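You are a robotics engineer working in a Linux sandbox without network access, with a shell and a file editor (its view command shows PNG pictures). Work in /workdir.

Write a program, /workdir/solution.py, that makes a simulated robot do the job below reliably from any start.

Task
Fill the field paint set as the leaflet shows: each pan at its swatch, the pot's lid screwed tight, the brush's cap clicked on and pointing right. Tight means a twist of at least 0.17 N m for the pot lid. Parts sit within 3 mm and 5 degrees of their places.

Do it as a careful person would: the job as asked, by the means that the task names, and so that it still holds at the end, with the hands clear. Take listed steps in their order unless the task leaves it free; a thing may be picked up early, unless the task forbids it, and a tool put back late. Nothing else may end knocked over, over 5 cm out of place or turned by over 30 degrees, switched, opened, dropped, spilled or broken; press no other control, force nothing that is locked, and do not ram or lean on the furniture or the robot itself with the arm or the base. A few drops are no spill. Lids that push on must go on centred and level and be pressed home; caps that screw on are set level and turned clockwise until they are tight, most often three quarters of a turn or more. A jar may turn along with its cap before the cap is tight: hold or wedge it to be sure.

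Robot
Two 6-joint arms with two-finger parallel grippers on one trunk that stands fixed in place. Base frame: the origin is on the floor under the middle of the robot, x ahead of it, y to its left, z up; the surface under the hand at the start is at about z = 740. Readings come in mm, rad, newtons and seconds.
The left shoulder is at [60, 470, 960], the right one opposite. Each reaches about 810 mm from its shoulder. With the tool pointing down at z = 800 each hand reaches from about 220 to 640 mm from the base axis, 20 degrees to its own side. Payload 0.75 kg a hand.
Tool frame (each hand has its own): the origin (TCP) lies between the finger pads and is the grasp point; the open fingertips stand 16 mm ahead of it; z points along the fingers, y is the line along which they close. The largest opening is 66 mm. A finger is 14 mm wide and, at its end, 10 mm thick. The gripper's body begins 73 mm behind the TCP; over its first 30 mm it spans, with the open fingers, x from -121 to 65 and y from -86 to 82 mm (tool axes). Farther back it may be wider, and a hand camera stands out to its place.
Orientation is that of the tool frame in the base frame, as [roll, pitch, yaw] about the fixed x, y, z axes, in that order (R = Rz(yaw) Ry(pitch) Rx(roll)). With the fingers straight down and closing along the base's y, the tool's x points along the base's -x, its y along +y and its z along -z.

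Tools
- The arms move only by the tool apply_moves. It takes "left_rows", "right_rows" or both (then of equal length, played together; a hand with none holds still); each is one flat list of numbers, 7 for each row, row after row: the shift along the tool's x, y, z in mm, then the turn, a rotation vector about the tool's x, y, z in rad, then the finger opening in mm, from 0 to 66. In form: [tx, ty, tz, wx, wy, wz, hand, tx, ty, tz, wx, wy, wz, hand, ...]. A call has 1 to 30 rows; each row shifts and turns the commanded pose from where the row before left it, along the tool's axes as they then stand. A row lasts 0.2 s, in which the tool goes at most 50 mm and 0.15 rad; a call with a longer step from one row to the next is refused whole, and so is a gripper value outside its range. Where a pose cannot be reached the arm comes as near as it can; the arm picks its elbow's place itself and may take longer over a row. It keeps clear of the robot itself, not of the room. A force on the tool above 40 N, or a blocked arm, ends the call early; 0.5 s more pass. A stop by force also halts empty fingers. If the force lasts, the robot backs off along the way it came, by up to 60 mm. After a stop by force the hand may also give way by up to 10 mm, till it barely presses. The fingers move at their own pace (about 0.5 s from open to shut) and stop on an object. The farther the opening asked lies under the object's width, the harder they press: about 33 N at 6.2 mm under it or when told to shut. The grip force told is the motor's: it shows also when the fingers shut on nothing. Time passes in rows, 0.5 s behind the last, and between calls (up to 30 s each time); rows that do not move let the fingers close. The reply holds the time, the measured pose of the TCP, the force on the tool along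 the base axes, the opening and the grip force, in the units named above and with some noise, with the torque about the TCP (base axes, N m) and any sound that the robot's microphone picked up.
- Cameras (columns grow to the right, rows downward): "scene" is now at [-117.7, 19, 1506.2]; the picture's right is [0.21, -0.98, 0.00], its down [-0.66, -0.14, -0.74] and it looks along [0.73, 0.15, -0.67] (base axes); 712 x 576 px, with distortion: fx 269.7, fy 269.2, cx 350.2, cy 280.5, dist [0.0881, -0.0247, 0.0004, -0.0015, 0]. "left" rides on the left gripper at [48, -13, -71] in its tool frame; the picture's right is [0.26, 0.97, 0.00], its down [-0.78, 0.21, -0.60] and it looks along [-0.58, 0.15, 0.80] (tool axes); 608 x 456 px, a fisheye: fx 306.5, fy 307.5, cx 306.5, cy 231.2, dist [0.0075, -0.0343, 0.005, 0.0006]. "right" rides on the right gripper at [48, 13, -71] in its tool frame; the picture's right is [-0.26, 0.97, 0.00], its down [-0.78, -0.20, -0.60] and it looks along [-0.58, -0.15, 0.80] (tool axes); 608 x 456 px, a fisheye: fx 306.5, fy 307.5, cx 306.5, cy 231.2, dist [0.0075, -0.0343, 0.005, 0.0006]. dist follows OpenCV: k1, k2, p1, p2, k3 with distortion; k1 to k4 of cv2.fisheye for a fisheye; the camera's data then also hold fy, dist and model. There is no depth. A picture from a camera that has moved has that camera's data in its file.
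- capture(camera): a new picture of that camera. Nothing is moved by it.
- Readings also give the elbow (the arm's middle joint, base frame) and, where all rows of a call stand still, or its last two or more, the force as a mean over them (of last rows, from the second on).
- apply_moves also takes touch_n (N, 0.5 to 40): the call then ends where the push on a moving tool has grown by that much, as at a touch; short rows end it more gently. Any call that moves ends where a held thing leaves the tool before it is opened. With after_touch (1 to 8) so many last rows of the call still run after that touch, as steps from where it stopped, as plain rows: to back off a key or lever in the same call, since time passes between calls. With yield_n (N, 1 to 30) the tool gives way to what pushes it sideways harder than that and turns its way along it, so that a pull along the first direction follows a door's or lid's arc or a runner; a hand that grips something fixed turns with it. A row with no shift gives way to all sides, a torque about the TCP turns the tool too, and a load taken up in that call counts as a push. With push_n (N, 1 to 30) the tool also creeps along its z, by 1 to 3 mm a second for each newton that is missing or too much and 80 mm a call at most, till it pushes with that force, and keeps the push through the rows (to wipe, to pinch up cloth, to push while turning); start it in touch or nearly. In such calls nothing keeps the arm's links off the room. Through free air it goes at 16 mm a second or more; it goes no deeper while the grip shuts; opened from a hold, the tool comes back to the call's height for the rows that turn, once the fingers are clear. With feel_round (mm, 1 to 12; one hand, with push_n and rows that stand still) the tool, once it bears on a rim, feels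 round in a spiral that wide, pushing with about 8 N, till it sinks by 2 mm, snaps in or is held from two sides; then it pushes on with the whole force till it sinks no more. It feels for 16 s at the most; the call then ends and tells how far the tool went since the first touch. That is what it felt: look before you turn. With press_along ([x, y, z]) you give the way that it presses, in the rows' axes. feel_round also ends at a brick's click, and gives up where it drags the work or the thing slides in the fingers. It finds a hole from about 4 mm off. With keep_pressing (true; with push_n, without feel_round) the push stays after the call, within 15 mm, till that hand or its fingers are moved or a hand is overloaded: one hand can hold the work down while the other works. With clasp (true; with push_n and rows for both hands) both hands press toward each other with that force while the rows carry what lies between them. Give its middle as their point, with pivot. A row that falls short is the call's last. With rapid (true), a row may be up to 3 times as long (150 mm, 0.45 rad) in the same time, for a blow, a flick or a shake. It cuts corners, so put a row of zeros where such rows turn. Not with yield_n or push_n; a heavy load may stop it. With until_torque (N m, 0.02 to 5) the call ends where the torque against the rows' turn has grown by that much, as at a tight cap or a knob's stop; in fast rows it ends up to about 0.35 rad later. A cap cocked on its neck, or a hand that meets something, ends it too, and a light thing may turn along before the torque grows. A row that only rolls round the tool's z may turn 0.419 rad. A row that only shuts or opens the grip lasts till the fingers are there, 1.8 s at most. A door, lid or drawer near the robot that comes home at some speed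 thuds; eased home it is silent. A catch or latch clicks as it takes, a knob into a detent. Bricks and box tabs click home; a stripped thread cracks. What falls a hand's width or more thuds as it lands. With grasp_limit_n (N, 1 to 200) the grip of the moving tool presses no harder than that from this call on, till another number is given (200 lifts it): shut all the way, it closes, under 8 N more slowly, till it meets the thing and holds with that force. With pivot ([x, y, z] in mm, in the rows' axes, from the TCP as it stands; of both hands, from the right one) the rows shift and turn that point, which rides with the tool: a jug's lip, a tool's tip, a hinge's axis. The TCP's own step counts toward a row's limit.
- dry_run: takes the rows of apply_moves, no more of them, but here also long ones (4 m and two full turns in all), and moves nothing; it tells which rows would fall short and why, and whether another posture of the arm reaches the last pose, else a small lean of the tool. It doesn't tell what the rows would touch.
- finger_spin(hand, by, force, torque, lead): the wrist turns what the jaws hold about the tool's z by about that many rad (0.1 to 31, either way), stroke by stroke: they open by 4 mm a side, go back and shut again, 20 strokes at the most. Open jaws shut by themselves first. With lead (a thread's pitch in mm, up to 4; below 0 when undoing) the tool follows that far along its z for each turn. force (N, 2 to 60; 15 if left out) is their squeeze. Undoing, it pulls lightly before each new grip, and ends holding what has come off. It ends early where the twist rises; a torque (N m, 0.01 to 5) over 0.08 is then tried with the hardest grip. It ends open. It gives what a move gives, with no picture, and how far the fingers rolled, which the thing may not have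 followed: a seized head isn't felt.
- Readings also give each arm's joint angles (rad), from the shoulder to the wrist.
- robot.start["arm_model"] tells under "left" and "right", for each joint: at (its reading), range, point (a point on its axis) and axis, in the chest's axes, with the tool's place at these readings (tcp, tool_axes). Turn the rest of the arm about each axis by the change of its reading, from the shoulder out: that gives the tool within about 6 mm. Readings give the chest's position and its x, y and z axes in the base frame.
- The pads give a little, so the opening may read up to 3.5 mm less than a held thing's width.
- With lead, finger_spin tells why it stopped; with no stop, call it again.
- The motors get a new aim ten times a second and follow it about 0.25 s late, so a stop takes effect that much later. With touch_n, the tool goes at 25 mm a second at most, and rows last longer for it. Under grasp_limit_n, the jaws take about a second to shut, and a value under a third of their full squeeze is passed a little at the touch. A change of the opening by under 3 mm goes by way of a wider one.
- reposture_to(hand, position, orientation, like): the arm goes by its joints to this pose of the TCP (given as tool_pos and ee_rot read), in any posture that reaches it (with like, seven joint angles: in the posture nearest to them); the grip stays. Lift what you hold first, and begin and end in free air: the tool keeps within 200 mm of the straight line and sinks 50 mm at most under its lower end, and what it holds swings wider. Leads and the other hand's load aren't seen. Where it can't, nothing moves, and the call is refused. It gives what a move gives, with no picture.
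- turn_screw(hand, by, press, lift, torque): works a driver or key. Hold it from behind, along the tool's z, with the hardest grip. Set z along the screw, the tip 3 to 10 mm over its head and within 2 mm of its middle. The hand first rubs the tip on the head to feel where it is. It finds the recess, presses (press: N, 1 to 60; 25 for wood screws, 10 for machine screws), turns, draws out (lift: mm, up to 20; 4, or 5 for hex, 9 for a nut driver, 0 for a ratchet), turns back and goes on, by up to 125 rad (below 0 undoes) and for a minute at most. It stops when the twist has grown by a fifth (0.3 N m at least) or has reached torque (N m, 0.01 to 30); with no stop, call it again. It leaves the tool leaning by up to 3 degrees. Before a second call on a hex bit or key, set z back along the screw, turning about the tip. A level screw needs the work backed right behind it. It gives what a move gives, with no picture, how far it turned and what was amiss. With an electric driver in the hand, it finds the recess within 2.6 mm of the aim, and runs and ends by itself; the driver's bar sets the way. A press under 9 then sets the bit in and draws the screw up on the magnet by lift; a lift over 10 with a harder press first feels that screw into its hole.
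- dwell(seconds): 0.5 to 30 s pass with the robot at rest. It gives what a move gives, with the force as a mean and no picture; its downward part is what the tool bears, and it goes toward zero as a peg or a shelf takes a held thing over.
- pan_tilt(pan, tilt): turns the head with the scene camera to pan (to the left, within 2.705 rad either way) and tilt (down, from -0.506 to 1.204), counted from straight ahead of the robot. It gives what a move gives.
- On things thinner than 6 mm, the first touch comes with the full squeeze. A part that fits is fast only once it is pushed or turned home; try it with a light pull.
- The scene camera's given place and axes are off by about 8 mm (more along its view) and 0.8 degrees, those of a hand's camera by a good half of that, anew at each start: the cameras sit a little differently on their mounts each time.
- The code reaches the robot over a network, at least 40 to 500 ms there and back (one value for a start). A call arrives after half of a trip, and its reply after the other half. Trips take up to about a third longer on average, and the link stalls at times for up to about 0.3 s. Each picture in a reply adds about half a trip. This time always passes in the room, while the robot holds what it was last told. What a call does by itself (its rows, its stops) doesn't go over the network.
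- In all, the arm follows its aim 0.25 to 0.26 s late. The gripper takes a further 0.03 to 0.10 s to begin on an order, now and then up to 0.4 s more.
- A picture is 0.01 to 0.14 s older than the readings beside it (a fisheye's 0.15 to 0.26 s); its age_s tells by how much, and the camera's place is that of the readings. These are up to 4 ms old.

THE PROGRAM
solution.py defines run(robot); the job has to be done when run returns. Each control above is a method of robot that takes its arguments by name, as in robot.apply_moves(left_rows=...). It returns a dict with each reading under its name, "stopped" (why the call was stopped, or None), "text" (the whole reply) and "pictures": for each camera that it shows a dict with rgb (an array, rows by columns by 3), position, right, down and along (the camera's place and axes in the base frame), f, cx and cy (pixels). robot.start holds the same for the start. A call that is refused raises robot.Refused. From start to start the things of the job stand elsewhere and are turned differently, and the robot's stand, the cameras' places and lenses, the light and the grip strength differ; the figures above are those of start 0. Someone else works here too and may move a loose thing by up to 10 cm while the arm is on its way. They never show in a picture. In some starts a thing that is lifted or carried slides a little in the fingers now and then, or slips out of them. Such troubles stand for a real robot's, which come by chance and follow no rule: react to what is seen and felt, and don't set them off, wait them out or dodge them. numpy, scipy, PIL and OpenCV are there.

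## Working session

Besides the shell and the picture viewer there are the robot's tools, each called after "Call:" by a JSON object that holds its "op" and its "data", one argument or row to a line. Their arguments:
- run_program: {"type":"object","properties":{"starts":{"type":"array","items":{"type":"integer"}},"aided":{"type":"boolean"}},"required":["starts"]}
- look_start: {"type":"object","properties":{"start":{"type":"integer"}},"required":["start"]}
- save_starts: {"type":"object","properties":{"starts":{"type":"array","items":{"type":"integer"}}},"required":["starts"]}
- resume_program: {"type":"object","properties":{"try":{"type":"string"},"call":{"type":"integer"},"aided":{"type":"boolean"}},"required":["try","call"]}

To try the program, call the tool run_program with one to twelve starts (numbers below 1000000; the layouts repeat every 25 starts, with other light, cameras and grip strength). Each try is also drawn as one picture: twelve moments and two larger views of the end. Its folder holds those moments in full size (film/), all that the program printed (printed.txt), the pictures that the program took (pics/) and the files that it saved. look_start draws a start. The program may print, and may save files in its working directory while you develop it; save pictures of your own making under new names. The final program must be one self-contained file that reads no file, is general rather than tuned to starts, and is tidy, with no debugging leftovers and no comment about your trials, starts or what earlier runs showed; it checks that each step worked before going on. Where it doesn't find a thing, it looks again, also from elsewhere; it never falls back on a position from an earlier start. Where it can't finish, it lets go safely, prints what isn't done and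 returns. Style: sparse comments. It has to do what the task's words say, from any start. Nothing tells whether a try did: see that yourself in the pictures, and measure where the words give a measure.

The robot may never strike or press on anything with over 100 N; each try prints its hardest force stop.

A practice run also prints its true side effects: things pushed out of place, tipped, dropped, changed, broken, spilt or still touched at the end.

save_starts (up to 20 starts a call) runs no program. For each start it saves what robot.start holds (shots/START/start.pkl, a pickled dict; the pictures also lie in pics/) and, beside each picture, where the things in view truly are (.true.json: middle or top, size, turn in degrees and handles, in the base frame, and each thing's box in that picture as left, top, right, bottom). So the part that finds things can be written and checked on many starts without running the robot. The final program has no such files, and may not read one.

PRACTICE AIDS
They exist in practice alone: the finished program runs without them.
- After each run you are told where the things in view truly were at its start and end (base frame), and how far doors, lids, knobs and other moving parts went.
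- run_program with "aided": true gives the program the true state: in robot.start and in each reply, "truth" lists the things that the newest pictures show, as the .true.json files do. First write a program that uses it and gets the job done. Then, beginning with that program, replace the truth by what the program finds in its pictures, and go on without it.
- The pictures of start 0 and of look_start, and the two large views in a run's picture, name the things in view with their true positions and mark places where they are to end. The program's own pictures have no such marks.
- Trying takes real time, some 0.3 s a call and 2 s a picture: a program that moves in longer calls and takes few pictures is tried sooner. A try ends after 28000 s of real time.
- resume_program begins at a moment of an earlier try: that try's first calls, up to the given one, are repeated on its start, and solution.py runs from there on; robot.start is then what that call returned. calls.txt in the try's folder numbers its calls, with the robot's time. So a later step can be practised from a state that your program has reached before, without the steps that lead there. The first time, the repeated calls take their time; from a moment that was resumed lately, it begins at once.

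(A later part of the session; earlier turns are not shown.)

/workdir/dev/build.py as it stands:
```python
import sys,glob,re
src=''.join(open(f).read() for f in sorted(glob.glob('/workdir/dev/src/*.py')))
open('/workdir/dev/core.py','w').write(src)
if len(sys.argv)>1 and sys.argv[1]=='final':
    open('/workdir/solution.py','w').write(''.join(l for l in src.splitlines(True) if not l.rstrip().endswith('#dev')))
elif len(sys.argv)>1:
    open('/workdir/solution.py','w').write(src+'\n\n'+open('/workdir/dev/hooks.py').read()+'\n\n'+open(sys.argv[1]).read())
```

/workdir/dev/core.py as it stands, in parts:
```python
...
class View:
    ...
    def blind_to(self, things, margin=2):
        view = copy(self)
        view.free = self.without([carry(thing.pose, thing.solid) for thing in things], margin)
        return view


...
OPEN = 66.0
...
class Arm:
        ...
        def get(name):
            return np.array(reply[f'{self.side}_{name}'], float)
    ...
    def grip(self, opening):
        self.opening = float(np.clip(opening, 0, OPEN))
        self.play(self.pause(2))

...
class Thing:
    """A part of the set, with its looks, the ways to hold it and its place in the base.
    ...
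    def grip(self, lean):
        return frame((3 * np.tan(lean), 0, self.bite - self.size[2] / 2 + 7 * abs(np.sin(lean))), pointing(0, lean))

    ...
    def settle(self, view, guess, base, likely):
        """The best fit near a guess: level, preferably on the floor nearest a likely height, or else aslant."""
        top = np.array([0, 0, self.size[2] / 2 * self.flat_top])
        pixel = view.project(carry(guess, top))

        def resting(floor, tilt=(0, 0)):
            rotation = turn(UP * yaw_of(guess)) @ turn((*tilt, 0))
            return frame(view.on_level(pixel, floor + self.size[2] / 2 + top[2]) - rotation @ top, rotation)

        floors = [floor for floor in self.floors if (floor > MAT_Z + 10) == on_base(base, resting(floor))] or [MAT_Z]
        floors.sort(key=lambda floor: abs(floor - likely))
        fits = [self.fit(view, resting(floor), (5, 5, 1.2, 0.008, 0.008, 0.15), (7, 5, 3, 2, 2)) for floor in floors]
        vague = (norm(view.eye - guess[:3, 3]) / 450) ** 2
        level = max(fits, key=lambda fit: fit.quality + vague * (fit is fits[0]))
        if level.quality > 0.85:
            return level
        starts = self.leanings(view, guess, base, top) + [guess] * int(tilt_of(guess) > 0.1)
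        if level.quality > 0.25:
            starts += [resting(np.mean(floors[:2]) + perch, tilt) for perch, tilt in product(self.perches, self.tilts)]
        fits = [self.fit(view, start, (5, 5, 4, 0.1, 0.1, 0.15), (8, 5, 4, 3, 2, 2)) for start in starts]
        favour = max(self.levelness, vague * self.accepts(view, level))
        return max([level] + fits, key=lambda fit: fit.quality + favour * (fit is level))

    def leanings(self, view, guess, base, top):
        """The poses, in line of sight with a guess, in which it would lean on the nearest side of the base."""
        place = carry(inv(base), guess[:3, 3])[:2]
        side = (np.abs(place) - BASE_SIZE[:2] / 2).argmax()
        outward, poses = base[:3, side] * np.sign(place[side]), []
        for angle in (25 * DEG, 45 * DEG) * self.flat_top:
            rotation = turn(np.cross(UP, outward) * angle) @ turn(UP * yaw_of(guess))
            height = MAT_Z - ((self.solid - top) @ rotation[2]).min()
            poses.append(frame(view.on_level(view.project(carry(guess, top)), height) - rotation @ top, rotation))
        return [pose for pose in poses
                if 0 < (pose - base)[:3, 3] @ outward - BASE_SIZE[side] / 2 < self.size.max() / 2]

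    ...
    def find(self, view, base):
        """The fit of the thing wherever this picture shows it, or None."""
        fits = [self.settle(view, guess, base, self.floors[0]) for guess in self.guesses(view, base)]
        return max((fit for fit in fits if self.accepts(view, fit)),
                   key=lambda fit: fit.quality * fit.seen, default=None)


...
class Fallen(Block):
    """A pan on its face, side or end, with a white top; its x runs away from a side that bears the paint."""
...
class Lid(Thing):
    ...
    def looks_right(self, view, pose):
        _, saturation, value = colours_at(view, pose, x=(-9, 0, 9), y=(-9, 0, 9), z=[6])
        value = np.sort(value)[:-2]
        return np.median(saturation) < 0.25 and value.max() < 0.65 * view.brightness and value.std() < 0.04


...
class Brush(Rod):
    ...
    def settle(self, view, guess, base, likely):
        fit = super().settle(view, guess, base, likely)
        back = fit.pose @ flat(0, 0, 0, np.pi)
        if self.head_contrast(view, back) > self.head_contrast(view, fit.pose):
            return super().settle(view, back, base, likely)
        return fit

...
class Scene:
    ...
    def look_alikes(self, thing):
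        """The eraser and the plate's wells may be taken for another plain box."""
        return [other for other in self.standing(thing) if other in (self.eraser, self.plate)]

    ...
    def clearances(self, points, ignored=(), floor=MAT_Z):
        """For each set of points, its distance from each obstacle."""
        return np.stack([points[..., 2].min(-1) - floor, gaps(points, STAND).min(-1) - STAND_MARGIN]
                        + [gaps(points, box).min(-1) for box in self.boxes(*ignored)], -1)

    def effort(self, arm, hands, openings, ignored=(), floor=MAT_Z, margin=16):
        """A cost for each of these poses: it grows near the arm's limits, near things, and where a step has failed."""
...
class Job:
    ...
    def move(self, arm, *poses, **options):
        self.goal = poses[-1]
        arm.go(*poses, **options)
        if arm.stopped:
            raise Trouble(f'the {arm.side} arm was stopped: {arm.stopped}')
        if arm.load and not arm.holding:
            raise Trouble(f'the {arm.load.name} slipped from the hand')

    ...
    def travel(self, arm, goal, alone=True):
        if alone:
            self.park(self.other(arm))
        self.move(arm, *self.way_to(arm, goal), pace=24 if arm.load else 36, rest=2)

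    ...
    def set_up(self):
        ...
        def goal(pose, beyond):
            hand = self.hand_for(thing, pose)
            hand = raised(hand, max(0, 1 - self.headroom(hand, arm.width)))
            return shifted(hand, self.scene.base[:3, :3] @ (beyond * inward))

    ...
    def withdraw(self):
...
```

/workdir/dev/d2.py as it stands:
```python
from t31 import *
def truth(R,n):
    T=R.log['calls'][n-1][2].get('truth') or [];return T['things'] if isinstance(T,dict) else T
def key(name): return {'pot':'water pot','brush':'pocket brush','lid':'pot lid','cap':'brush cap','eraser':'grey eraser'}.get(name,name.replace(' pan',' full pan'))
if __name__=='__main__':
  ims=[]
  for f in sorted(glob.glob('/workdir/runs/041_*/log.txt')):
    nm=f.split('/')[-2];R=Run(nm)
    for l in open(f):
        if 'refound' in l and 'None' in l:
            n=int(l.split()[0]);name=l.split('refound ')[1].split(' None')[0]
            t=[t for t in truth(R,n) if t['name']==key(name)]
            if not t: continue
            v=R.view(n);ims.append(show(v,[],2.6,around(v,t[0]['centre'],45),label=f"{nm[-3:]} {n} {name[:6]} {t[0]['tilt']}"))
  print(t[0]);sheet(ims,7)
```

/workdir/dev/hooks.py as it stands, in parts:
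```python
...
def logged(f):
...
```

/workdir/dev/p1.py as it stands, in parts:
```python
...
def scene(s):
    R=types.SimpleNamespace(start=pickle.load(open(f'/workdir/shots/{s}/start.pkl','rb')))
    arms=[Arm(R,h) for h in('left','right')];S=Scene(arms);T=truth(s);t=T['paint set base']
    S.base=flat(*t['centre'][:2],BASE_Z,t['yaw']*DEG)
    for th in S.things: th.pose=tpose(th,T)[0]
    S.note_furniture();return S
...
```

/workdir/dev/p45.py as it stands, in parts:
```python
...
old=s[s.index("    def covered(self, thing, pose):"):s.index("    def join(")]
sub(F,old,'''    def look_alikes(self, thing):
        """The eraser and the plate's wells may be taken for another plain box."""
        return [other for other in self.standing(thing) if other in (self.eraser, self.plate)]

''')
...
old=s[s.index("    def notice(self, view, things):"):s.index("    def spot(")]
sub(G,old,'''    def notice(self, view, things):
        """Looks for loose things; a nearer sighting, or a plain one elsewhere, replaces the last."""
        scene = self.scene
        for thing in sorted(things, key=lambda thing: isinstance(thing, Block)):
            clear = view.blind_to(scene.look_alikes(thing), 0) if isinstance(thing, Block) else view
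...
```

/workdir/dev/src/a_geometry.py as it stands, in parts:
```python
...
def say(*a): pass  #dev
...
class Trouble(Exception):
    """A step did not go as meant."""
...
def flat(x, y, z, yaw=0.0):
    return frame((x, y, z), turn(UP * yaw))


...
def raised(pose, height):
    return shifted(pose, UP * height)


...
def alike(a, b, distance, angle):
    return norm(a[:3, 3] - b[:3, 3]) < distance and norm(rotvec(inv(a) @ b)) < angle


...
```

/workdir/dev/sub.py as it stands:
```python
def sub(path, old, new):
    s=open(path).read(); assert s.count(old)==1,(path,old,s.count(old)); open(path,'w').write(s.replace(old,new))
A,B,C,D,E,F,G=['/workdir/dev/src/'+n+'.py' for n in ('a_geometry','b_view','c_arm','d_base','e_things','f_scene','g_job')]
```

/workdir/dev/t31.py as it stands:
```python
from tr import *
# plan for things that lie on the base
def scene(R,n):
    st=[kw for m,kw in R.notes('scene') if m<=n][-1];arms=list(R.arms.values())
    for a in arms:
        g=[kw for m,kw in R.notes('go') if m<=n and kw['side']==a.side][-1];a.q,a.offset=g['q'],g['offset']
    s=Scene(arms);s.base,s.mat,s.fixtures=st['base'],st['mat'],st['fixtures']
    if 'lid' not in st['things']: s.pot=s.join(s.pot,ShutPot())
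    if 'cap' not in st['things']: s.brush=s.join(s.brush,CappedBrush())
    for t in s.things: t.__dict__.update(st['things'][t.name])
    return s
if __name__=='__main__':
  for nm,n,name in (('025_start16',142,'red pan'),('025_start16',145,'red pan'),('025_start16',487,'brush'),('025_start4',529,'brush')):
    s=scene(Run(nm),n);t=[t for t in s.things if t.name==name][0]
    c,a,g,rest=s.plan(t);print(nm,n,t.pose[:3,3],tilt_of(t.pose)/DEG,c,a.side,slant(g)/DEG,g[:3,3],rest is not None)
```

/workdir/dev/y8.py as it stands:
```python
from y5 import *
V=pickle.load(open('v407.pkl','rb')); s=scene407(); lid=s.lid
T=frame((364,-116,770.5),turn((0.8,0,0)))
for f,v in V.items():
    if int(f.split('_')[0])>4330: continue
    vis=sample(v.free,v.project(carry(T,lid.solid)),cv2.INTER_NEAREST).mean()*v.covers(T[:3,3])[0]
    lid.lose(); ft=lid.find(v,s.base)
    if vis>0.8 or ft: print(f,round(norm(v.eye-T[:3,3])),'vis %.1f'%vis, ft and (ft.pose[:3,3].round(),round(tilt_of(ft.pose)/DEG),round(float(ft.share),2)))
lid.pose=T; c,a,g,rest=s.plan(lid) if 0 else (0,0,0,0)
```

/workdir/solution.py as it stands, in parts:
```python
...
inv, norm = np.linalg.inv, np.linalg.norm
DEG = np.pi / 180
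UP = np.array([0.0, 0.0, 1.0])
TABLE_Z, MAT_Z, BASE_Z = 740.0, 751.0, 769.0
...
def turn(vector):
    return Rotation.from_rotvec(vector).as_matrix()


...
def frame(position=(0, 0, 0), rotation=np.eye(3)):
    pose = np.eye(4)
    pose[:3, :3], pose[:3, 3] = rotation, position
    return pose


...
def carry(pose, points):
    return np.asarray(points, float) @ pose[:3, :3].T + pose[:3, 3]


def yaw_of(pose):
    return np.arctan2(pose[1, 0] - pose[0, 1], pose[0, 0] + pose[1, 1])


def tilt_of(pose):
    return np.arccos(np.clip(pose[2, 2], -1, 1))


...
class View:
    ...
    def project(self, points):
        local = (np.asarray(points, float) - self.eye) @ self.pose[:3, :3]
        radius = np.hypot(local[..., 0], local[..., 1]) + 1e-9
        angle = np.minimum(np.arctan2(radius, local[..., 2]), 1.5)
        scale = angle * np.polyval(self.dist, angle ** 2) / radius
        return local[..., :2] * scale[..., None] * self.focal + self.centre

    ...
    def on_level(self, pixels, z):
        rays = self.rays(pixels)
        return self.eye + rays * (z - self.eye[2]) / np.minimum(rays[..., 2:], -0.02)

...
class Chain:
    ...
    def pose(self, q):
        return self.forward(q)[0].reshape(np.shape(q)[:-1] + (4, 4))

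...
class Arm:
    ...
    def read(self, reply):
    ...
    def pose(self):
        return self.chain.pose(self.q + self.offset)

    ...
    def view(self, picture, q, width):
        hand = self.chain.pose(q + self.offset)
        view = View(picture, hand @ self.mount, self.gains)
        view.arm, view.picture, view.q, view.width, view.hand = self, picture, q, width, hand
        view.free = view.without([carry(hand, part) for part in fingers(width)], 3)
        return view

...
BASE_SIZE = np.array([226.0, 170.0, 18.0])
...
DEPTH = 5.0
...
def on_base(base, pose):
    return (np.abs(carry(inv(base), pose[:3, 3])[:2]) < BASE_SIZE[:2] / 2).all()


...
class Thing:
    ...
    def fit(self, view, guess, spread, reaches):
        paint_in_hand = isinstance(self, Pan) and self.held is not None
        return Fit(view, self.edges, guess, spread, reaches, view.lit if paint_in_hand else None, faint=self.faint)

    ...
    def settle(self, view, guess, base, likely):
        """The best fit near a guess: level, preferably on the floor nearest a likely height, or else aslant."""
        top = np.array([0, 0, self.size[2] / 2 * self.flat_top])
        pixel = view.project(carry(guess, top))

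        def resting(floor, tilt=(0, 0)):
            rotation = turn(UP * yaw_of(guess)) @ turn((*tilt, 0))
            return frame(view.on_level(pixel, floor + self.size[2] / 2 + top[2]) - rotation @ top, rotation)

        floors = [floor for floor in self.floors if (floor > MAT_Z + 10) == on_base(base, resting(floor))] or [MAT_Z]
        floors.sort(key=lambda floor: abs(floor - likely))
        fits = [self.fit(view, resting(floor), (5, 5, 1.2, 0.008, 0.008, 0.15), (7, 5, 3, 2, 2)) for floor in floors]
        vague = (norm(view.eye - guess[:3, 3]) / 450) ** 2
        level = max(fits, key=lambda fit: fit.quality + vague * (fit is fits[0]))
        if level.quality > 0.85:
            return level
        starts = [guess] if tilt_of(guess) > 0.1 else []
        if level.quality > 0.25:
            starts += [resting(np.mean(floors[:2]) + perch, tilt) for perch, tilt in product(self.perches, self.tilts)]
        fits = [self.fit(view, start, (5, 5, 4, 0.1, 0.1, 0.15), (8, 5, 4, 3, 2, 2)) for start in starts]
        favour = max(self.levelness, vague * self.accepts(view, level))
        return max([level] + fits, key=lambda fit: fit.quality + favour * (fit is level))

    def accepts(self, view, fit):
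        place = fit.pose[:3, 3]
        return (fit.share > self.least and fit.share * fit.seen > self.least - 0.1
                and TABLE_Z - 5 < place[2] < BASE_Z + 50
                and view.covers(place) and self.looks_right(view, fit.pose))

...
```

```bash
cd /workdir/dev; export OMP_NUM_THREADS=1 OPENBLAS_NUM_THREADS=1; cat > p53.py <<'E'
from sub import *
s=open(E if '/' in E else 'src/'+E).read(); a=s.index("    def leanings("); b=s.index("    def accepts(self, view, fit):")
sub(E,s[a:b],'''    def leanings(self, view, guess, base):
        """The poses about in line of sight with a guess in which it would lean on the nearest side of the base."""
        place = carry(inv(base), guess[:3, 3])[:2]
        side = (np.abs(place) - BASE_SIZE[:2] / 2).argmax()
        outward = base[:3, side] * np.sign(place[side])
        edge, along = base[:3, 3] + outward * BASE_SIZE[side] / 2, np.cross(UP, outward)
        for angle in np.array([22, 33, 44, 55]) * DEG:
            rotation = turn(along * angle) @ turn(UP * yaw_of(guess))
            middle = view.on_level(view.project(guess[:3, 3]), MAT_Z - (self.solid @ rotation[2]).min())
            gap = ((middle - edge) @ rotation[:, 2] - self.size[2] / 2) / np.sin(angle)
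            if self.flat_top and abs(gap) < 12:
                yield from (frame(middle - gap * outward + aside * along, rotation) for aside in (0, -6, 6))

''')
sub(E,"        starts = self.leanings(view, guess, base, top) + [guess] * int(tilt_of(guess) > 0.1)\n","        starts = [*self.leanings(view, guess, base)] + [guess] * int(tilt_of(guess) > 0.1)\n")
sub(E,'''for start in starts]
        favour''','''for start in starts]
        fits = [fit for fit in fits if fit.pose[2, 3] > BASE_Z - DEPTH or not on_base(base, fit.pose)]
        favour''')
sub(E,'''        value = np.sort(value)[:-2]
        return np.median(saturation) < 0.25 and value.max() < 0.65 * view.brightness and value.std() < 0.04
''','''        return (np.median(saturation) < 0.25 and np.median(value) < 0.65 * view.brightness
                and np.ptp(np.sort(value)[3:-1]) < 0.1)
''')
E
python3 p53.py; python3 build.py >/dev/null; cp final_044.py ../solution.py; time timeout 300 python3 y8.py
```

```text
358_right 232 vis 1.0 (array([ 364., -116.,  770.]), 46, 1.0)
362_right 265 vis 1.0 None
366_right 276 vis 1.0 None
373_right 245 vis 1.0 (array([ 364., -116.,  771.]), 47, 0.98)
392_right 264 vis 0.9 (array([ 364., -116.,  771.]), 47, 0.99)
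396_right 247 vis 1.0 (array([ 363., -116.,  772.]), 43, 0.86)
398_right 130 vis 1.0 (array([ 364., -116.,  771.]), 46, 0.87)
404_right 224 vis 1.0 (array([ 364., -116.,  770.]), 46, 1.0)
446_right 138 vis 1.0 (array([ 364., -116.,  772.]), 46, 0.82)
449_right 224 vis 1.0 (array([ 364., -116.,  770.]), 47, 0.95)
4237_right 223 vis 1.0 (array([ 364., -117.,  769.]), 44, 1.0)
4243_right 265 vis 1.0 (array([ 366., -117.,  768.]), 45, 1.0)
4282_right 136 vis 1.0 None
4286_right 223 vis 1.0 (array([ 364., -117.,  768.]), 45, 0.91)
4290_right 266 vis 1.0 (array([ 363., -118.,  772.]), 46, 0.97)
4294_right 302 vis 1.0 None
4300_right 251 vis 1.0 (array([ 364., -117.,  770.]), 45, 1.0)
4322_right 234 vis 1.0 (array([ 363., -116.,  771.]), 35, 0.92)
4324_right 134 vis 1.0 (array([ 363., -117.,  771.]), 44, 0.86)
4326_right 224 vis 1.0 (array([ 364., -117.,  771.]), 47, 0.85)
4328_right 121 vis 1.0 (array([ 364., -116.,  771.]), 34, 0.83)
real	0m6.905s
user	0m6.503s
sys	0m0.412s
```

```bash
cd /workdir/dev; export OMP_NUM_THREADS=1 OPENBLAS_NUM_THREADS=1; (timeout 400 python3 c6.py core "1,1,1" 2 > o1.txt 2>&1 &); cat > y10.py <<'E'
from d2 import *
import re,time
tot=ch=0
for f in sorted(glob.glob('/workdir/runs/04[23]_*/log.txt')):
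    nm=f.split('/')[-2];R=Run(nm)
    for l in open(f):
        m=re.match(r'\s*(\d+)\s+\d+s\s+spot (.*?) \[(.*?)\] (\S+) (\S+) (\S+) (\S+)',l)
        if not m or 'fallen' in m[2]: continue
        n=int(m[1]);p=np.array(m[3].split(),float);s=scene(R,n)
        t=[t for t in s.things if t.name==m[2]][0]; g=flat(*p,float(m[4])*DEG)
        try: v=R.view(n)
        except Exception: continue
        if not list(t.leanings(v,g,s.base)): continue
        t.held=None; new=t.settle(v,g,s.base,p[2]-t.size[2]/2)
        keep=Thing.leanings; Thing.leanings=lambda *a:[]; old=t.settle(v,g,s.base,p[2]-t.size[2]/2); Thing.leanings=keep
        tot+=1
        if not alike(old.pose,new.pose,1,0.05):
            tt=[x for x in truth(R,n) if x['name']==key(m[2])]
            print(nm,n,m[2],'old',old.pose[:3,3].round(),round(tilt_of(old.pose)/DEG),'%.2f'%old.share,'new',new.pose[:3,3].round(),round(tilt_of(new.pose)/DEG),'%.2f'%new.share,tt and (tt[0]['centre'],tt[0]['tilt']))
print(tot)
R=Run('043_start301')
for n in (187,189,191,193,195,197,199,201,203,205,207,209,211,213,215):
    try: v=R.view(n)
    except Exception: continue
    s=scene(R,n); out=[]
    for z in Fallen.sizes:
        t=Fallen(z); ft=t.find(v.blind_to(s.look_alikes(t),0),s.base)
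        if ft: out.append((z[2],ft.pose[:3,3].round(),round(tilt_of(ft.pose)/DEG),round(float(ft.share),2)))
    print(n,out)
E
time timeout 400 python3 y10.py; cat o1.txt
```

```text
043_start309 311 mixing plate old [397.  57. 776.] 18 0.69 new [397.  57. 777.] 24 0.93 ([391.0, 57.0, 777.0], 23)
043_start309 315 mixing plate old [397.  57. 777.] 18 0.65 new [397.  57. 777.] 24 0.96 ([391.0, 57.0, 777.0], 23)
043_start309 323 mixing plate old [397.  60. 780.] 15 0.68 new [397.  57. 777.] 24 0.96 ([391.0, 57.0, 777.0], 23)
043_start309 327 mixing plate old [397.  59. 780.] 15 0.69 new [397.  57. 777.] 24 0.95 ([391.0, 57.0, 777.0], 23)
043_start309 371 mixing plate old [397.  57. 776.] 18 0.65 new [397.  57. 777.] 24 0.95 ([391.0, 57.0, 777.0], 23)
043_start309 375 mixing plate old [397.  59. 780.] 15 0.68 new [397.  57. 777.] 24 0.95 ([391.0, 57.0, 777.0], 23)
043_start309 383 mixing plate old [397.  57. 776.] 19 0.67 new [397.  57. 777.] 24 0.96 ([391.0, 57.0, 777.0], 23)
043_start309 387 mixing plate old [400.  52. 761.] 0 0.27 new [397.  57. 777.] 24 0.95 ([391.0, 57.0, 777.0], 23)
81
187 []
189 []
191 []
193 []
195 []
197 []
199 [(np.float64(19.0), array([ 433., -133.,  758.]), 30, 0.69)]
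201 [(np.float64(13.0), array([ 429., -131.,  758.]), 0, 0.78), (np.float64(19.0), array([ 426., -130.,  761.]), 0, 0.72)]
203 []
205 [(np.float64(19.0), array([ 433., -135.,  760.]), 0, 0.75)]
207 [(np.float64(13.0), array([ 431., -132.,  763.]), 49, 0.92)]
209 [(np.float64(13.0), array([ 433., -133.,  746.]), 0, 0.83)]
211 []
213 []
215 []
real	0m34.123s
user	0m33.223s
sys	0m0.354s
```

```bash
cd /workdir/dev; export OMP_NUM_THREADS=1 OPENBLAS_NUM_THREADS=1; sleep 100; cat o1.txt; cat > x24.py <<'E'
import random
_take=Job.take; DONE=set(); CHOSEN=[]
def take(self,arm,thing,grip):
    _take(self,arm,thing,grip)
    if thing in CHOSEN and thing not in DONE:
        DONE.add(thing); s=self.scene
        for _ in range(300):
            out=random.uniform(2,8)*thing.size.max()/40
            xy=random.choice([(113+out,random.uniform(-50,40)),(random.uniform(-90,90),85+out),(random.uniform(-90,90),85+out)])
            rest=s.base@flat(*xy,thing.size[2]/2+8,random.uniform(0,6.28)); goal=rest@inv(thing.held)
            if s.effort(arm,goal[None],66)[0]<10 and s.clearances(carry(rest,thing.hull)[None]).min()>4: break
        else: return
        self.travel(arm,raised(goal,30)); self.move(arm,goal,pace=10); arm.grip(arm.width+12); arm.grip(OPEN)
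        T=arm.robot.capture(camera=arm.side).get('truth') or []; T=T['things'] if isinstance(T,dict) else T
        say('  DROP',thing.name,[(t['centre'],t['yaw'],t['tilt']) for t in T if thing.name.split()[0] in t['name']])
        raise Trouble('dropped')
Job.take=take
_s=Job.seek
def seek(self,*a,n=[0]):
    n[0]+=1
    if n[0]>14: raise RuntimeError('too many seeks')
    return _s(self,*a)
Job.seek=seek
def run(robot):
    job=Job(robot); job.set_up(); s=job.scene
    CHOSEN.extend([s.pans[4],s.eraser,s.lid]); s.lid.fastening=None
    for t in (s.pans[4],s.eraser,s.pot,s.lid): print(t.name,job.place(t),t.searches,t.trouble)
    job.withdraw()
run=logged(run)
E
python3 build.py x24.py
```

```text
(no output)
```

Call:
{"op": "run_program", "data": {
  "starts": [301,307,312],
  "aided": true
}}

```text
start 301: the program ran to its end; ended at 861 s after 247 calls; force stops 0; side effects: none; picture: runs/046_start301/film.png
truly, at the start (base frame, mm): paint set base middle [390.0, -10.0, 760.0], turned -90.0 degrees; yellow full pan middle [585.0, 16.0, 757.0], turned -81.0 degrees; orange full pan middle [520.0, -62.0, 757.0], turned -81.0 degrees; red full pan middle [587.0, 82.0, 757.0], turned -74.0 degrees; pink full pan middle [446.0, -156.0, 757.0], turned 17.0 degrees; purple full pan middle [520.0, -10.0, 757.0], turned -104.0 degrees; blue full pan middle [570.0, -158.0, 757.0], turned -40.0 degrees; teal full pan middle [520.0, 94.0, 757.0], turned -81.0 degrees; green full pan middle [585.0, -36.0, 757.0], turned -86.0 degrees; brown full pan middle [520.0, 42.0, 757.0], turned -86.0 degrees; mixing plate middle [547.0, 215.0, 758.0], turned 85.0 degrees; grey eraser middle [540.0, -267.0, 758.0], turned 165.0 degrees; water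 pot middle [319.0, -225.0, 771.0], turned 109.0 degrees; pocket brush middle [378.0, 149.0, 765.0], turned -90.0 degrees; pot lid middle [414.0, -255.0, 757.0], turned -45.0 degrees; brush cap middle [372.0, 214.0, 765.0], turned -90.0 degrees
truly, at the end (base frame, mm): paint set base middle [390.0, 20.0, 760.0], turned -90.0 degrees; yellow full pan middle [585.0, 16.0, 757.0], turned -81.0 degrees; orange full pan middle [520.0, -62.0, 757.0], turned -81.0 degrees; red full pan middle [587.0, 82.0, 757.0], turned -74.0 degrees; pink full pan middle [446.0, -156.0, 757.0], turned 17.0 degrees; purple full pan middle [515.0, 11.0, 757.0], turned 0.0 degrees; blue full pan middle [570.0, -158.0, 757.0], turned -40.0 degrees; teal full pan middle [520.0, 94.0, 757.0], turned -81.0 degrees; green full pan middle [585.0, -36.0, 757.0], turned -86.0 degrees; brown full pan middle [520.0, 42.0, 757.0], turned -86.0 degrees; mixing plate middle [547.0, 215.0, 758.0], turned 85.0 degrees; grey eraser middle [540.0, -267.0, 758.0], turned 165.0 degrees; water pot middle [319.0, -225.0, 771.0], turned 109.0 degrees; pocket brush middle [378.0, 149.0, 765.0], turned -90.0 degrees; pot lid middle [414.0, -255.0, 757.0], turned -45.0 degrees; brush cap middle [372.0, 214.0, 765.0], turned -90.0 degrees
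],s.eraser,s.pot,s.lid): print(t.name,job.place(t),t.searches,t.trouble)
                                                            ~~~~~~~~~^^^
  File "solution.py", line 2249, in place
    self.work_on(thing)
    ~~~~~~~~~~~~^^^^^^^
  File "solution.py", line 2237, in work_on
    self.regain(thing)
    ~~~~~~~~~~~^^^^^^^
  File "solution.py", line 2202, in regain
    found = self.seek(pan, *map(Fallen, Fallen.sizes))
  File "solution.py", line 2472, in seek
    if n[0]>14: raise RuntimeError('too many seeks')
                ^^^^^^^^^^^^^^^^^^^^^^^^^^^^^^^^^^^^
RuntimeError: too many seeks

start 307: the program ran to its end; ended at 1070 s after 435 calls; force stops 0; side effects: none; picture: runs/046_start307/film.png
truly, at the start (base frame, mm): paint set base middle [371.0, -6.0, 760.0], turned -89.0 degrees; yellow full pan middle [565.0, 23.0, 757.0], turned -80.0 degrees; orange full pan middle [487.0, -87.0, 757.0], turned 173.0 degrees; red full pan middle [576.0, 82.0, 757.0], turned 168.0 degrees; pink full pan middle [516.0, -153.0, 757.0], turned 24.0 degrees; purple full pan middle [501.0, -4.0, 757.0], turned -103.0 degrees; blue full pan middle [582.0, -110.0, 757.0], turned 57.0 degrees; teal full pan middle [489.0, 94.0, 757.0], turned 148.0 degrees; green full pan middle [566.0, -29.0, 757.0], turned -85.0 degrees; brown full pan middle [500.0, 48.0, 757.0], turned -85.0 degrees; mixing plate middle [538.0, 240.0, 758.0], turned 12.0 degrees; grey eraser middle [557.0, -256.0, 758.0], turned 171.0 degrees; water pot middle [310.0, -183.0, 771.0], turned 129.0 degrees; pocket brush middle [356.0, 153.0, 765.0], turned -89.0 degrees; pot lid middle [437.0, -253.0, 757.0], turned -133.0 degrees; brush cap middle [349.0, 217.0, 765.0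], turned -89.0 degrees
truly, at the end (base frame, mm): paint set base middle [372.0, -5.0, 760.0], turned -89.0 degrees; yellow full pan middle [565.0, 23.0, 757.0], turned -80.0 degrees; orange full pan middle [487.0, -87.0, 757.0], turned 173.0 degrees; red full pan middle [576.0, 82.0, 757.0], turned 168.0 degrees; pink full pan middle [516.0, -153.0, 757.0], turned 24.0 degrees; purple full pan middle [406.0, -5.0, 770.0], turned -89.0 degrees; blue full pan middle [582.0, -110.0, 757.0], turned 57.0 degrees; teal full pan middle [489.0, 94.0, 757.0], turned 148.0 degrees; green full pan middle [566.0, -29.0, 757.0], turned -85.0 degrees; brown full pan middle [500.0, 48.0, 757.0], turned -85.0 degrees; mixing plate middle [538.0, 240.0, 758.0], turned 12.0 degrees; grey eraser middle [368.0, -138.0, 763.0], turned -79.0 degrees; water pot middle [310.0, -183.0, 771.0], turned 129.0 degrees; pocket brush middle [356.0, 153.0, 765.0], turned -89.0 degrees; pot lid middle [437.0, -253.0, 757.0], turned -133.0 degrees; brush cap middle [349.0, 217.0, 765.0], turned -89.0 degrees
purple pan True 4 dropped
            ~~~~~~~~~^^^
  File "solution.py", line 2249, in place
    self.work_on(thing)
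    ~~~~~~~~~~~~^^^^^^^
  File "solution.py", line 2241, in work_on
    self.bring(thing)
    ~~~~~~~~~~^^^^^^^
  File "solution.py", line 2180, in bring
    arm, grip, rest = self.hover_over(thing)
                      ~~~~~~~~~~~~~~~^^^^^^^
  File "solution.py", line 1824, in hover_over
    self.seek(thing)
    ~~~~~~~~~^^^^^^^
  File "solution.py", line 2472, in seek
    if n[0]>14: raise RuntimeError('too many seeks')
                ^^^^^^^^^^^^^^^^^^^^^^^^^^^^^^^^^^^^
RuntimeError: too many seeks

start 312: the program ran to its end; ended at 1084 s after 436 calls; force stops 0; side effects: none; picture: runs/046_start312/film.png
truly, at the start (base frame, mm): paint set base middle [340.0, -60.0, 760.0], turned -90.0 degrees; yellow full pan middle [535.0, -34.0, 757.0], turned -81.0 degrees; orange full pan middle [470.0, -112.0, 757.0], turned -81.0 degrees; red full pan middle [535.0, 18.0, 757.0], turned -104.0 degrees; pink full pan middle [515.0, -195.0, 757.0], turned 83.0 degrees; purple full pan middle [470.0, -60.0, 757.0], turned -104.0 degrees; blue full pan middle [535.0, -138.0, 757.0], turned -104.0 degrees; teal full pan middle [470.0, 44.0, 757.0], turned -81.0 degrees; green full pan middle [535.0, -86.0, 757.0], turned -86.0 degrees; brown full pan middle [470.0, -8.0, 757.0], turned -86.0 degrees; mixing plate middle [557.0, 131.0, 758.0], turned -83.0 degrees; grey eraser middle [464.0, -181.0, 758.0], turned 148.0 degrees; water pot middle [241.0, -249.0, 771.0], turned 14.0 degrees; pocket brush middle [328.0, 99.0, 765.0], turned -90.0 degrees; pot lid middle [443.0, -302.0, 757.0], turned -49.0 degrees; brush cap middle [322.0, 164.0, 765.0], turned -90.0 degrees
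truly, at the end (base frame, mm): paint set base middle [341.0, -59.0, 760.0], turned -90.0 degrees; yellow full pan middle [535.0, -34.0, 757.0], turned -81.0 degrees; orange full pan middle [470.0, -112.0, 757.0], turned -81.0 degrees; red full pan middle [535.0, 18.0, 757.0], turned -104.0 degrees; pink full pan middle [515.0, -195.0, 757.0], turned 83.0 degrees; purple full pan middle [375.0, -59.0, 770.0], turned -90.0 degrees; blue full pan middle [535.0, -138.0, 757.0], turned -104.0 degrees; teal full pan middle [470.0, 44.0, 757.0], turned -81.0 degrees; green full pan middle [535.0, -86.0, 757.0], turned -86.0 degrees; brown full pan middle [471.0, -7.0, 757.0], turned -85.0 degrees; mixing plate middle [557.0, 131.0, 758.0], turned -83.0 degrees; grey eraser middle [442.0, -131.0, 763.0], turned -171.0 degrees; water pot middle [241.0, -249.0, 771.0], turned 14.0 degrees; pocket brush middle [328.0, 99.0, 765.0], turned -90.0 degrees; pot lid middle [443.0, -302.0, 757.0], turned -49.0 degrees; brush cap middle [322.0, 164.0, 765.0], turned -90.0 degrees
purple pan True 4 dropped
            ~~~~~~~~~^^^
  File "solution.py", line 2249, in place
    self.work_on(thing)
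    ~~~~~~~~~~~~^^^^^^^
  File "solution.py", line 2241, in work_on
    self.bring(thing)
    ~~~~~~~~~~^^^^^^^
  File "solution.py", line 2180, in bring
    arm, grip, rest = self.hover_over(thing)
                      ~~~~~~~~~~~~~~~^^^^^^^
  File "solution.py", line 1824, in hover_over
    self.seek(thing)
    ~~~~~~~~~^^^^^^^
  File "solution.py", line 2472, in seek
    if n[0]>14: raise RuntimeError('too many seeks')
                ^^^^^^^^^^^^^^^^^^^^^^^^^^^^^^^^^^^^
RuntimeError: too many seeks
```

```bash
cd /workdir/dev; cp final_044.py ../solution.py; wc ../solution.py; cat o1.txt | tail -30; ls; ls ../runs | tail -20
```

```text
  2258  12830 107252 ../solution.py
['core', '1,1,1'] yellow 29 orange 31 red pa 22 pink p 26 purple 42 blue p 19 teal p 25 green  29 brown  29 eraser 14 mixing 15 pot 21 lid 14 brush 17 cap 6 wrong [('113', 13, 'eraser', 0.78), ('113', 29, 'eraser', 0.91), ('122', 27, 'eraser', 0.75)]
__pycache__
basefit.pkl
basefit.py
build.py
c1.out
c1.py
c3.py
c4.py
c5.py
c6.py
c7.py
c8.py
c9.py
calib0.py
cam.py
cases.pkl
colours.pkl
core.py
core_038.py
core_a.py
core_b.py
d1.py
d10.py
d11.py
d12.py
d2.py
d3.py
d4.py
d5.py
d6.py
d7.py
d8.py
d9.py
draw.py
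drops.py
dryrows.pkl
e1.py
e2.py
e3.py
e4.py
e5.py
ed1.py
ed2.py
ed3.py
ed4.py
ed5.py
ed6.py
ends30.png
er_025_start1.pkl
er_025_start2.pkl
f1.py
f2.py
f220.py
final_030.py
final_038.py
final_044.py
fing0.py
fing1.py
fric.pkl
fric.py
fric2.py
h1.py
h2.py
h3.py
h4.py
h5.py
h6.py
h7.py
hooks.py
img
kin.py
l5.py
l6.py
lag.pkl
lint.py
m220.png
m220b.png
m220c.png
m30.py
m38.py
m44.py
mosaic.py
mot.py
o1.txt
o2.txt
p1.py
p2.py
p3.py
p4.py
p40.py
p41.py
p42.py
p43.py
p44.py
p45.py
p46.py
p47.py
p48.py
p49.py
p5.py
p50.py
p51.py
p52.py
p53.py
plot.py
rect0.py
s1.py
s2.py
s3.pkl
s3.py
s4.py
s5.py
sheet.py
src
src_026
src_030
src_038
src_043
src_044
src_before_wrap
sub.py
t1.py
t10.py
t11.py
t12.py
t13.py
t14.py
t15.py
t16.py
t17.py
t18.py
t2.py
t20.py
t21.py
t22.py
t3.py
t30.py
t31.py
t4.py
t5.py
t6.py
t7.py
t8.py
t9.py
tr.py
truth.py
u1.py
u10.py
u11.py
u12.py
u2.py
u3.py
u5.py
u6.py
u7.py
u8.py
u9.py
v1.png
v1.py
v10.py
v11.py
v12.py
v13.py
v14.py
v15.py
v16.py
v17.py
v18.py
v2.py
v3.py
v4.py
v407.pkl
v5.py
v6.py
v7.py
v8.py
v9.py
vv.py
w1.py
w10.py
w11.py
w12.py
w13.pkl
w13.py
w14.py
w2.py
w2.txt
w3.py
w4.py
w5.py
w6.py
w7.py
w8.py
w9.py
wrap.py
wrap2.py
x1.py
x10.py
x11.py
x12.py
x13.py
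x14.py
x15.py
x16.py
x17.py
x18.py
x2.py
x20.py
x21.py
x22.py
x23.py
x24.py
x3.py
x4.py
x5.py
x6.py
x7.py
x8.py
x9.py
y1.py
y10.py
y2.py
y3.py
y4.py
y5.py
y6.py
y7.py
y8.py
y9.py
044_start415
044_start416
044_start417
044_start418
044_start424
045_start400
045_start401
045_start402
045_start403
045_start405
045_start406
045_start407
045_start408
045_start419
045_start420
045_start421
045_start422
046_start301
046_start307
046_start312
```

```bash
cd /workdir/dev; cat x24.py; for s in 301 307 312; do echo == $s; wc -l ../runs/046_start$s/printed.txt; cut -c1-200 ../runs/046_start$s/printed.txt | tail -60; done
```

```text
import random
_take=Job.take; DONE=set(); CHOSEN=[]
def take(self,arm,thing,grip):
    _take(self,arm,thing,grip)
    if thing in CHOSEN and thing not in DONE:
        DONE.add(thing); s=self.scene
        for _ in range(300):
            out=random.uniform(2,8)*thing.size.max()/40
            xy=random.choice([(113+out,random.uniform(-50,40)),(random.uniform(-90,90),85+out),(random.uniform(-90,90),85+out)])
            rest=s.base@flat(*xy,thing.size[2]/2+8,random.uniform(0,6.28)); goal=rest@inv(thing.held)
            if s.effort(arm,goal[None],66)[0]<10 and s.clearances(carry(rest,thing.hull)[None]).min()>4: break
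        else: return
        self.travel(arm,raised(goal,30)); self.move(arm,goal,pace=10); arm.grip(arm.width+12); arm.grip(OPEN)
        T=arm.robot.capture(camera=arm.side).get('truth') or []; T=T['things'] if isinstance(T,dict) else T
        say('  DROP',thing.name,[(t['centre'],t['yaw'],t['tilt']) for t in T if thing.name.split()[0] in t['name']])
        raise Trouble('dropped')
Job.take=take
_s=Job.seek
def seek(self,*a,n=[0]):
    n[0]+=1
    if n[0]>14: raise RuntimeError('too many seeks')
    return _s(self,*a)
Job.seek=seek
def run(robot):
    job=Job(robot); job.set_up(); s=job.scene
    CHOSEN.extend([s.pans[4],s.eraser,s.lid]); s.lid.fastening=None
    for t in (s.pans[4],s.eraser,s.pot,s.lid): print(t.name,job.place(t),t.searches,t.trouble)
    job.withdraw()
run=logged(run)
== 301
15 ../runs/046_start301/printed.txt
],s.eraser,s.pot,s.lid): print(t.name,job.place(t),t.searches,t.trouble)
                                                            ~~~~~~~~~^^^
  File "solution.py", line 2249, in place
    self.work_on(thing)
    ~~~~~~~~~~~~^^^^^^^
  File "solution.py", line 2237, in work_on
    self.regain(thing)
    ~~~~~~~~~~~^^^^^^^
  File "solution.py", line 2202, in regain
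    found = self.seek(pan, *map(Fallen, Fallen.sizes))
  File "solution.py", line 2472, in seek
    if n[0]>14: raise RuntimeError('too many seeks')
                ^^^^^^^^^^^^^^^^^^^^^^^^^^^^^^^^^^^^
RuntimeError: too many seeks

== 307
19 ../runs/046_start307/printed.txt
purple pan True 4 dropped
            ~~~~~~~~~^^^
  File "solution.py", line 2249, in place
    self.work_on(thing)
    ~~~~~~~~~~~~^^^^^^^
  File "solution.py", line 2241, in work_on
    self.bring(thing)
    ~~~~~~~~~~^^^^^^^
  File "solution.py", line 2180, in bring
    arm, grip, rest = self.hover_over(thing)
                      ~~~~~~~~~~~~~~~^^^^^^^
  File "solution.py", line 1824, in hover_over
    self.seek(thing)
    ~~~~~~~~~^^^^^^^
  File "solution.py", line 2472, in seek
    if n[0]>14: raise RuntimeError('too many seeks')
                ^^^^^^^^^^^^^^^^^^^^^^^^^^^^^^^^^^^^
RuntimeError: too many seeks

== 312
19 ../runs/046_start312/printed.txt
purple pan True 4 dropped
            ~~~~~~~~~^^^
  File "solution.py", line 2249, in place
    self.work_on(thing)
    ~~~~~~~~~~~~^^^^^^^
  File "solution.py", line 2241, in work_on
    self.bring(thing)
    ~~~~~~~~~~^^^^^^^
  File "solution.py", line 2180, in bring
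    arm, grip, rest = self.hover_over(thing)
                      ~~~~~~~~~~~~~~~^^^^^^^
  File "solution.py", line 1824, in hover_over
    self.seek(thing)
    ~~~~~~~~~^^^^^^^
  File "solution.py", line 2472, in seek
    if n[0]>14: raise RuntimeError('too many seeks')
                ^^^^^^^^^^^^^^^^^^^^^^^^^^^^^^^^^^^^
RuntimeError: too many seeks
```

```bash
cd /workdir/dev; wc -l src/*; diff -r src_044 src
```

```text
    95 src/a_geometry.py
   207 src/b_view.py
   291 src/c_arm.py
   170 src/d_base.py
   636 src/e_things.py
   190 src/f_scene.py
   738 src/g_job.py
  2327 total
diff -r src_044/a_geometry.py src/a_geometry.py
8c8
< from itertools import chain, product
---
> from itertools import chain, islice, product
diff -r src_044/e_things.py src/e_things.py
64c64
<         self.misses, self.front_seen = {'left': 0, 'right': 0}, False
---
>         self.misses, self.front_seen, self.searches = {'left': 0, 'right': 0}, False, 0
239c239
<         starts = [guess] if tilt_of(guess) > 0.1 else []
---
>         starts = [*self.leanings(view, guess, base)] + [guess] * int(tilt_of(guess) > 0.1)
242a243
>         fits = [fit for fit in fits if fit.pose[2, 3] > BASE_Z - DEPTH or not on_base(base, fit.pose)]
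245a247,259
>     def leanings(self, view, guess, base):
>         """The poses about in line of sight with a guess in which it would lean on the nearest side of the base."""
>         place = carry(inv(base), guess[:3, 3])[:2]
>         side = (np.abs(place) - BASE_SIZE[:2] / 2).argmax()
>         outward = base[:3, side] * np.sign(place[side])
>         edge, along = base[:3, 3] + outward * BASE_SIZE[side] / 2, np.cross(UP, outward)
>         for angle in np.array([22, 33, 44, 55]) * DEG:
>             rotation = turn(along * angle) @ turn(UP * yaw_of(guess))
>             middle = view.on_level(view.project(guess[:3, 3]), MAT_Z - (self.solid @ rotation[2]).min())
>             gap = ((middle - edge) @ rotation[:, 2] - self.size[2] / 2) / np.sin(angle)
>             if self.flat_top and abs(gap) < 12:
>                 yield from (frame(middle - gap * outward + aside * along, rotation) for aside in (0, -6, 6))
> 
462c476,477
<         return np.median(saturation) < 0.25 and value.max() < 0.6 * view.brightness and value.std() < 0.05
---
>         return (np.median(saturation) < 0.25 and np.median(value) < 0.65 * view.brightness
>                 and np.ptp(np.sort(value)[3:-1]) < 0.1)
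diff -r src_044/g_job.py src/g_job.py
8a9
> PATIENCE = 16
183c184,187
<         """Looks outward from where a thing was last seen. Gives the clearest guise that it shows in, or itself."""
---
>         """Looks outward from where a thing was last seen, every fourth time over the whole table.
> 
>         Gives the clearest guise that it shows in, or itself.
>         """
185c189,191
<         for view in self.lookouts(self.arms, MIDDLE if thing.last_seen is None else thing.last_seen):
---
>         thing.searches += 1
>         views = self.lookouts(self.arms, MIDDLE if thing.last_seen is None else thing.last_seen)
>         for view in islice(views, None if thing.searches % 4 == 1 else 8):
650c656
<             if thing.done:
---
>             if thing.done or thing.searches > PATIENCE:
```

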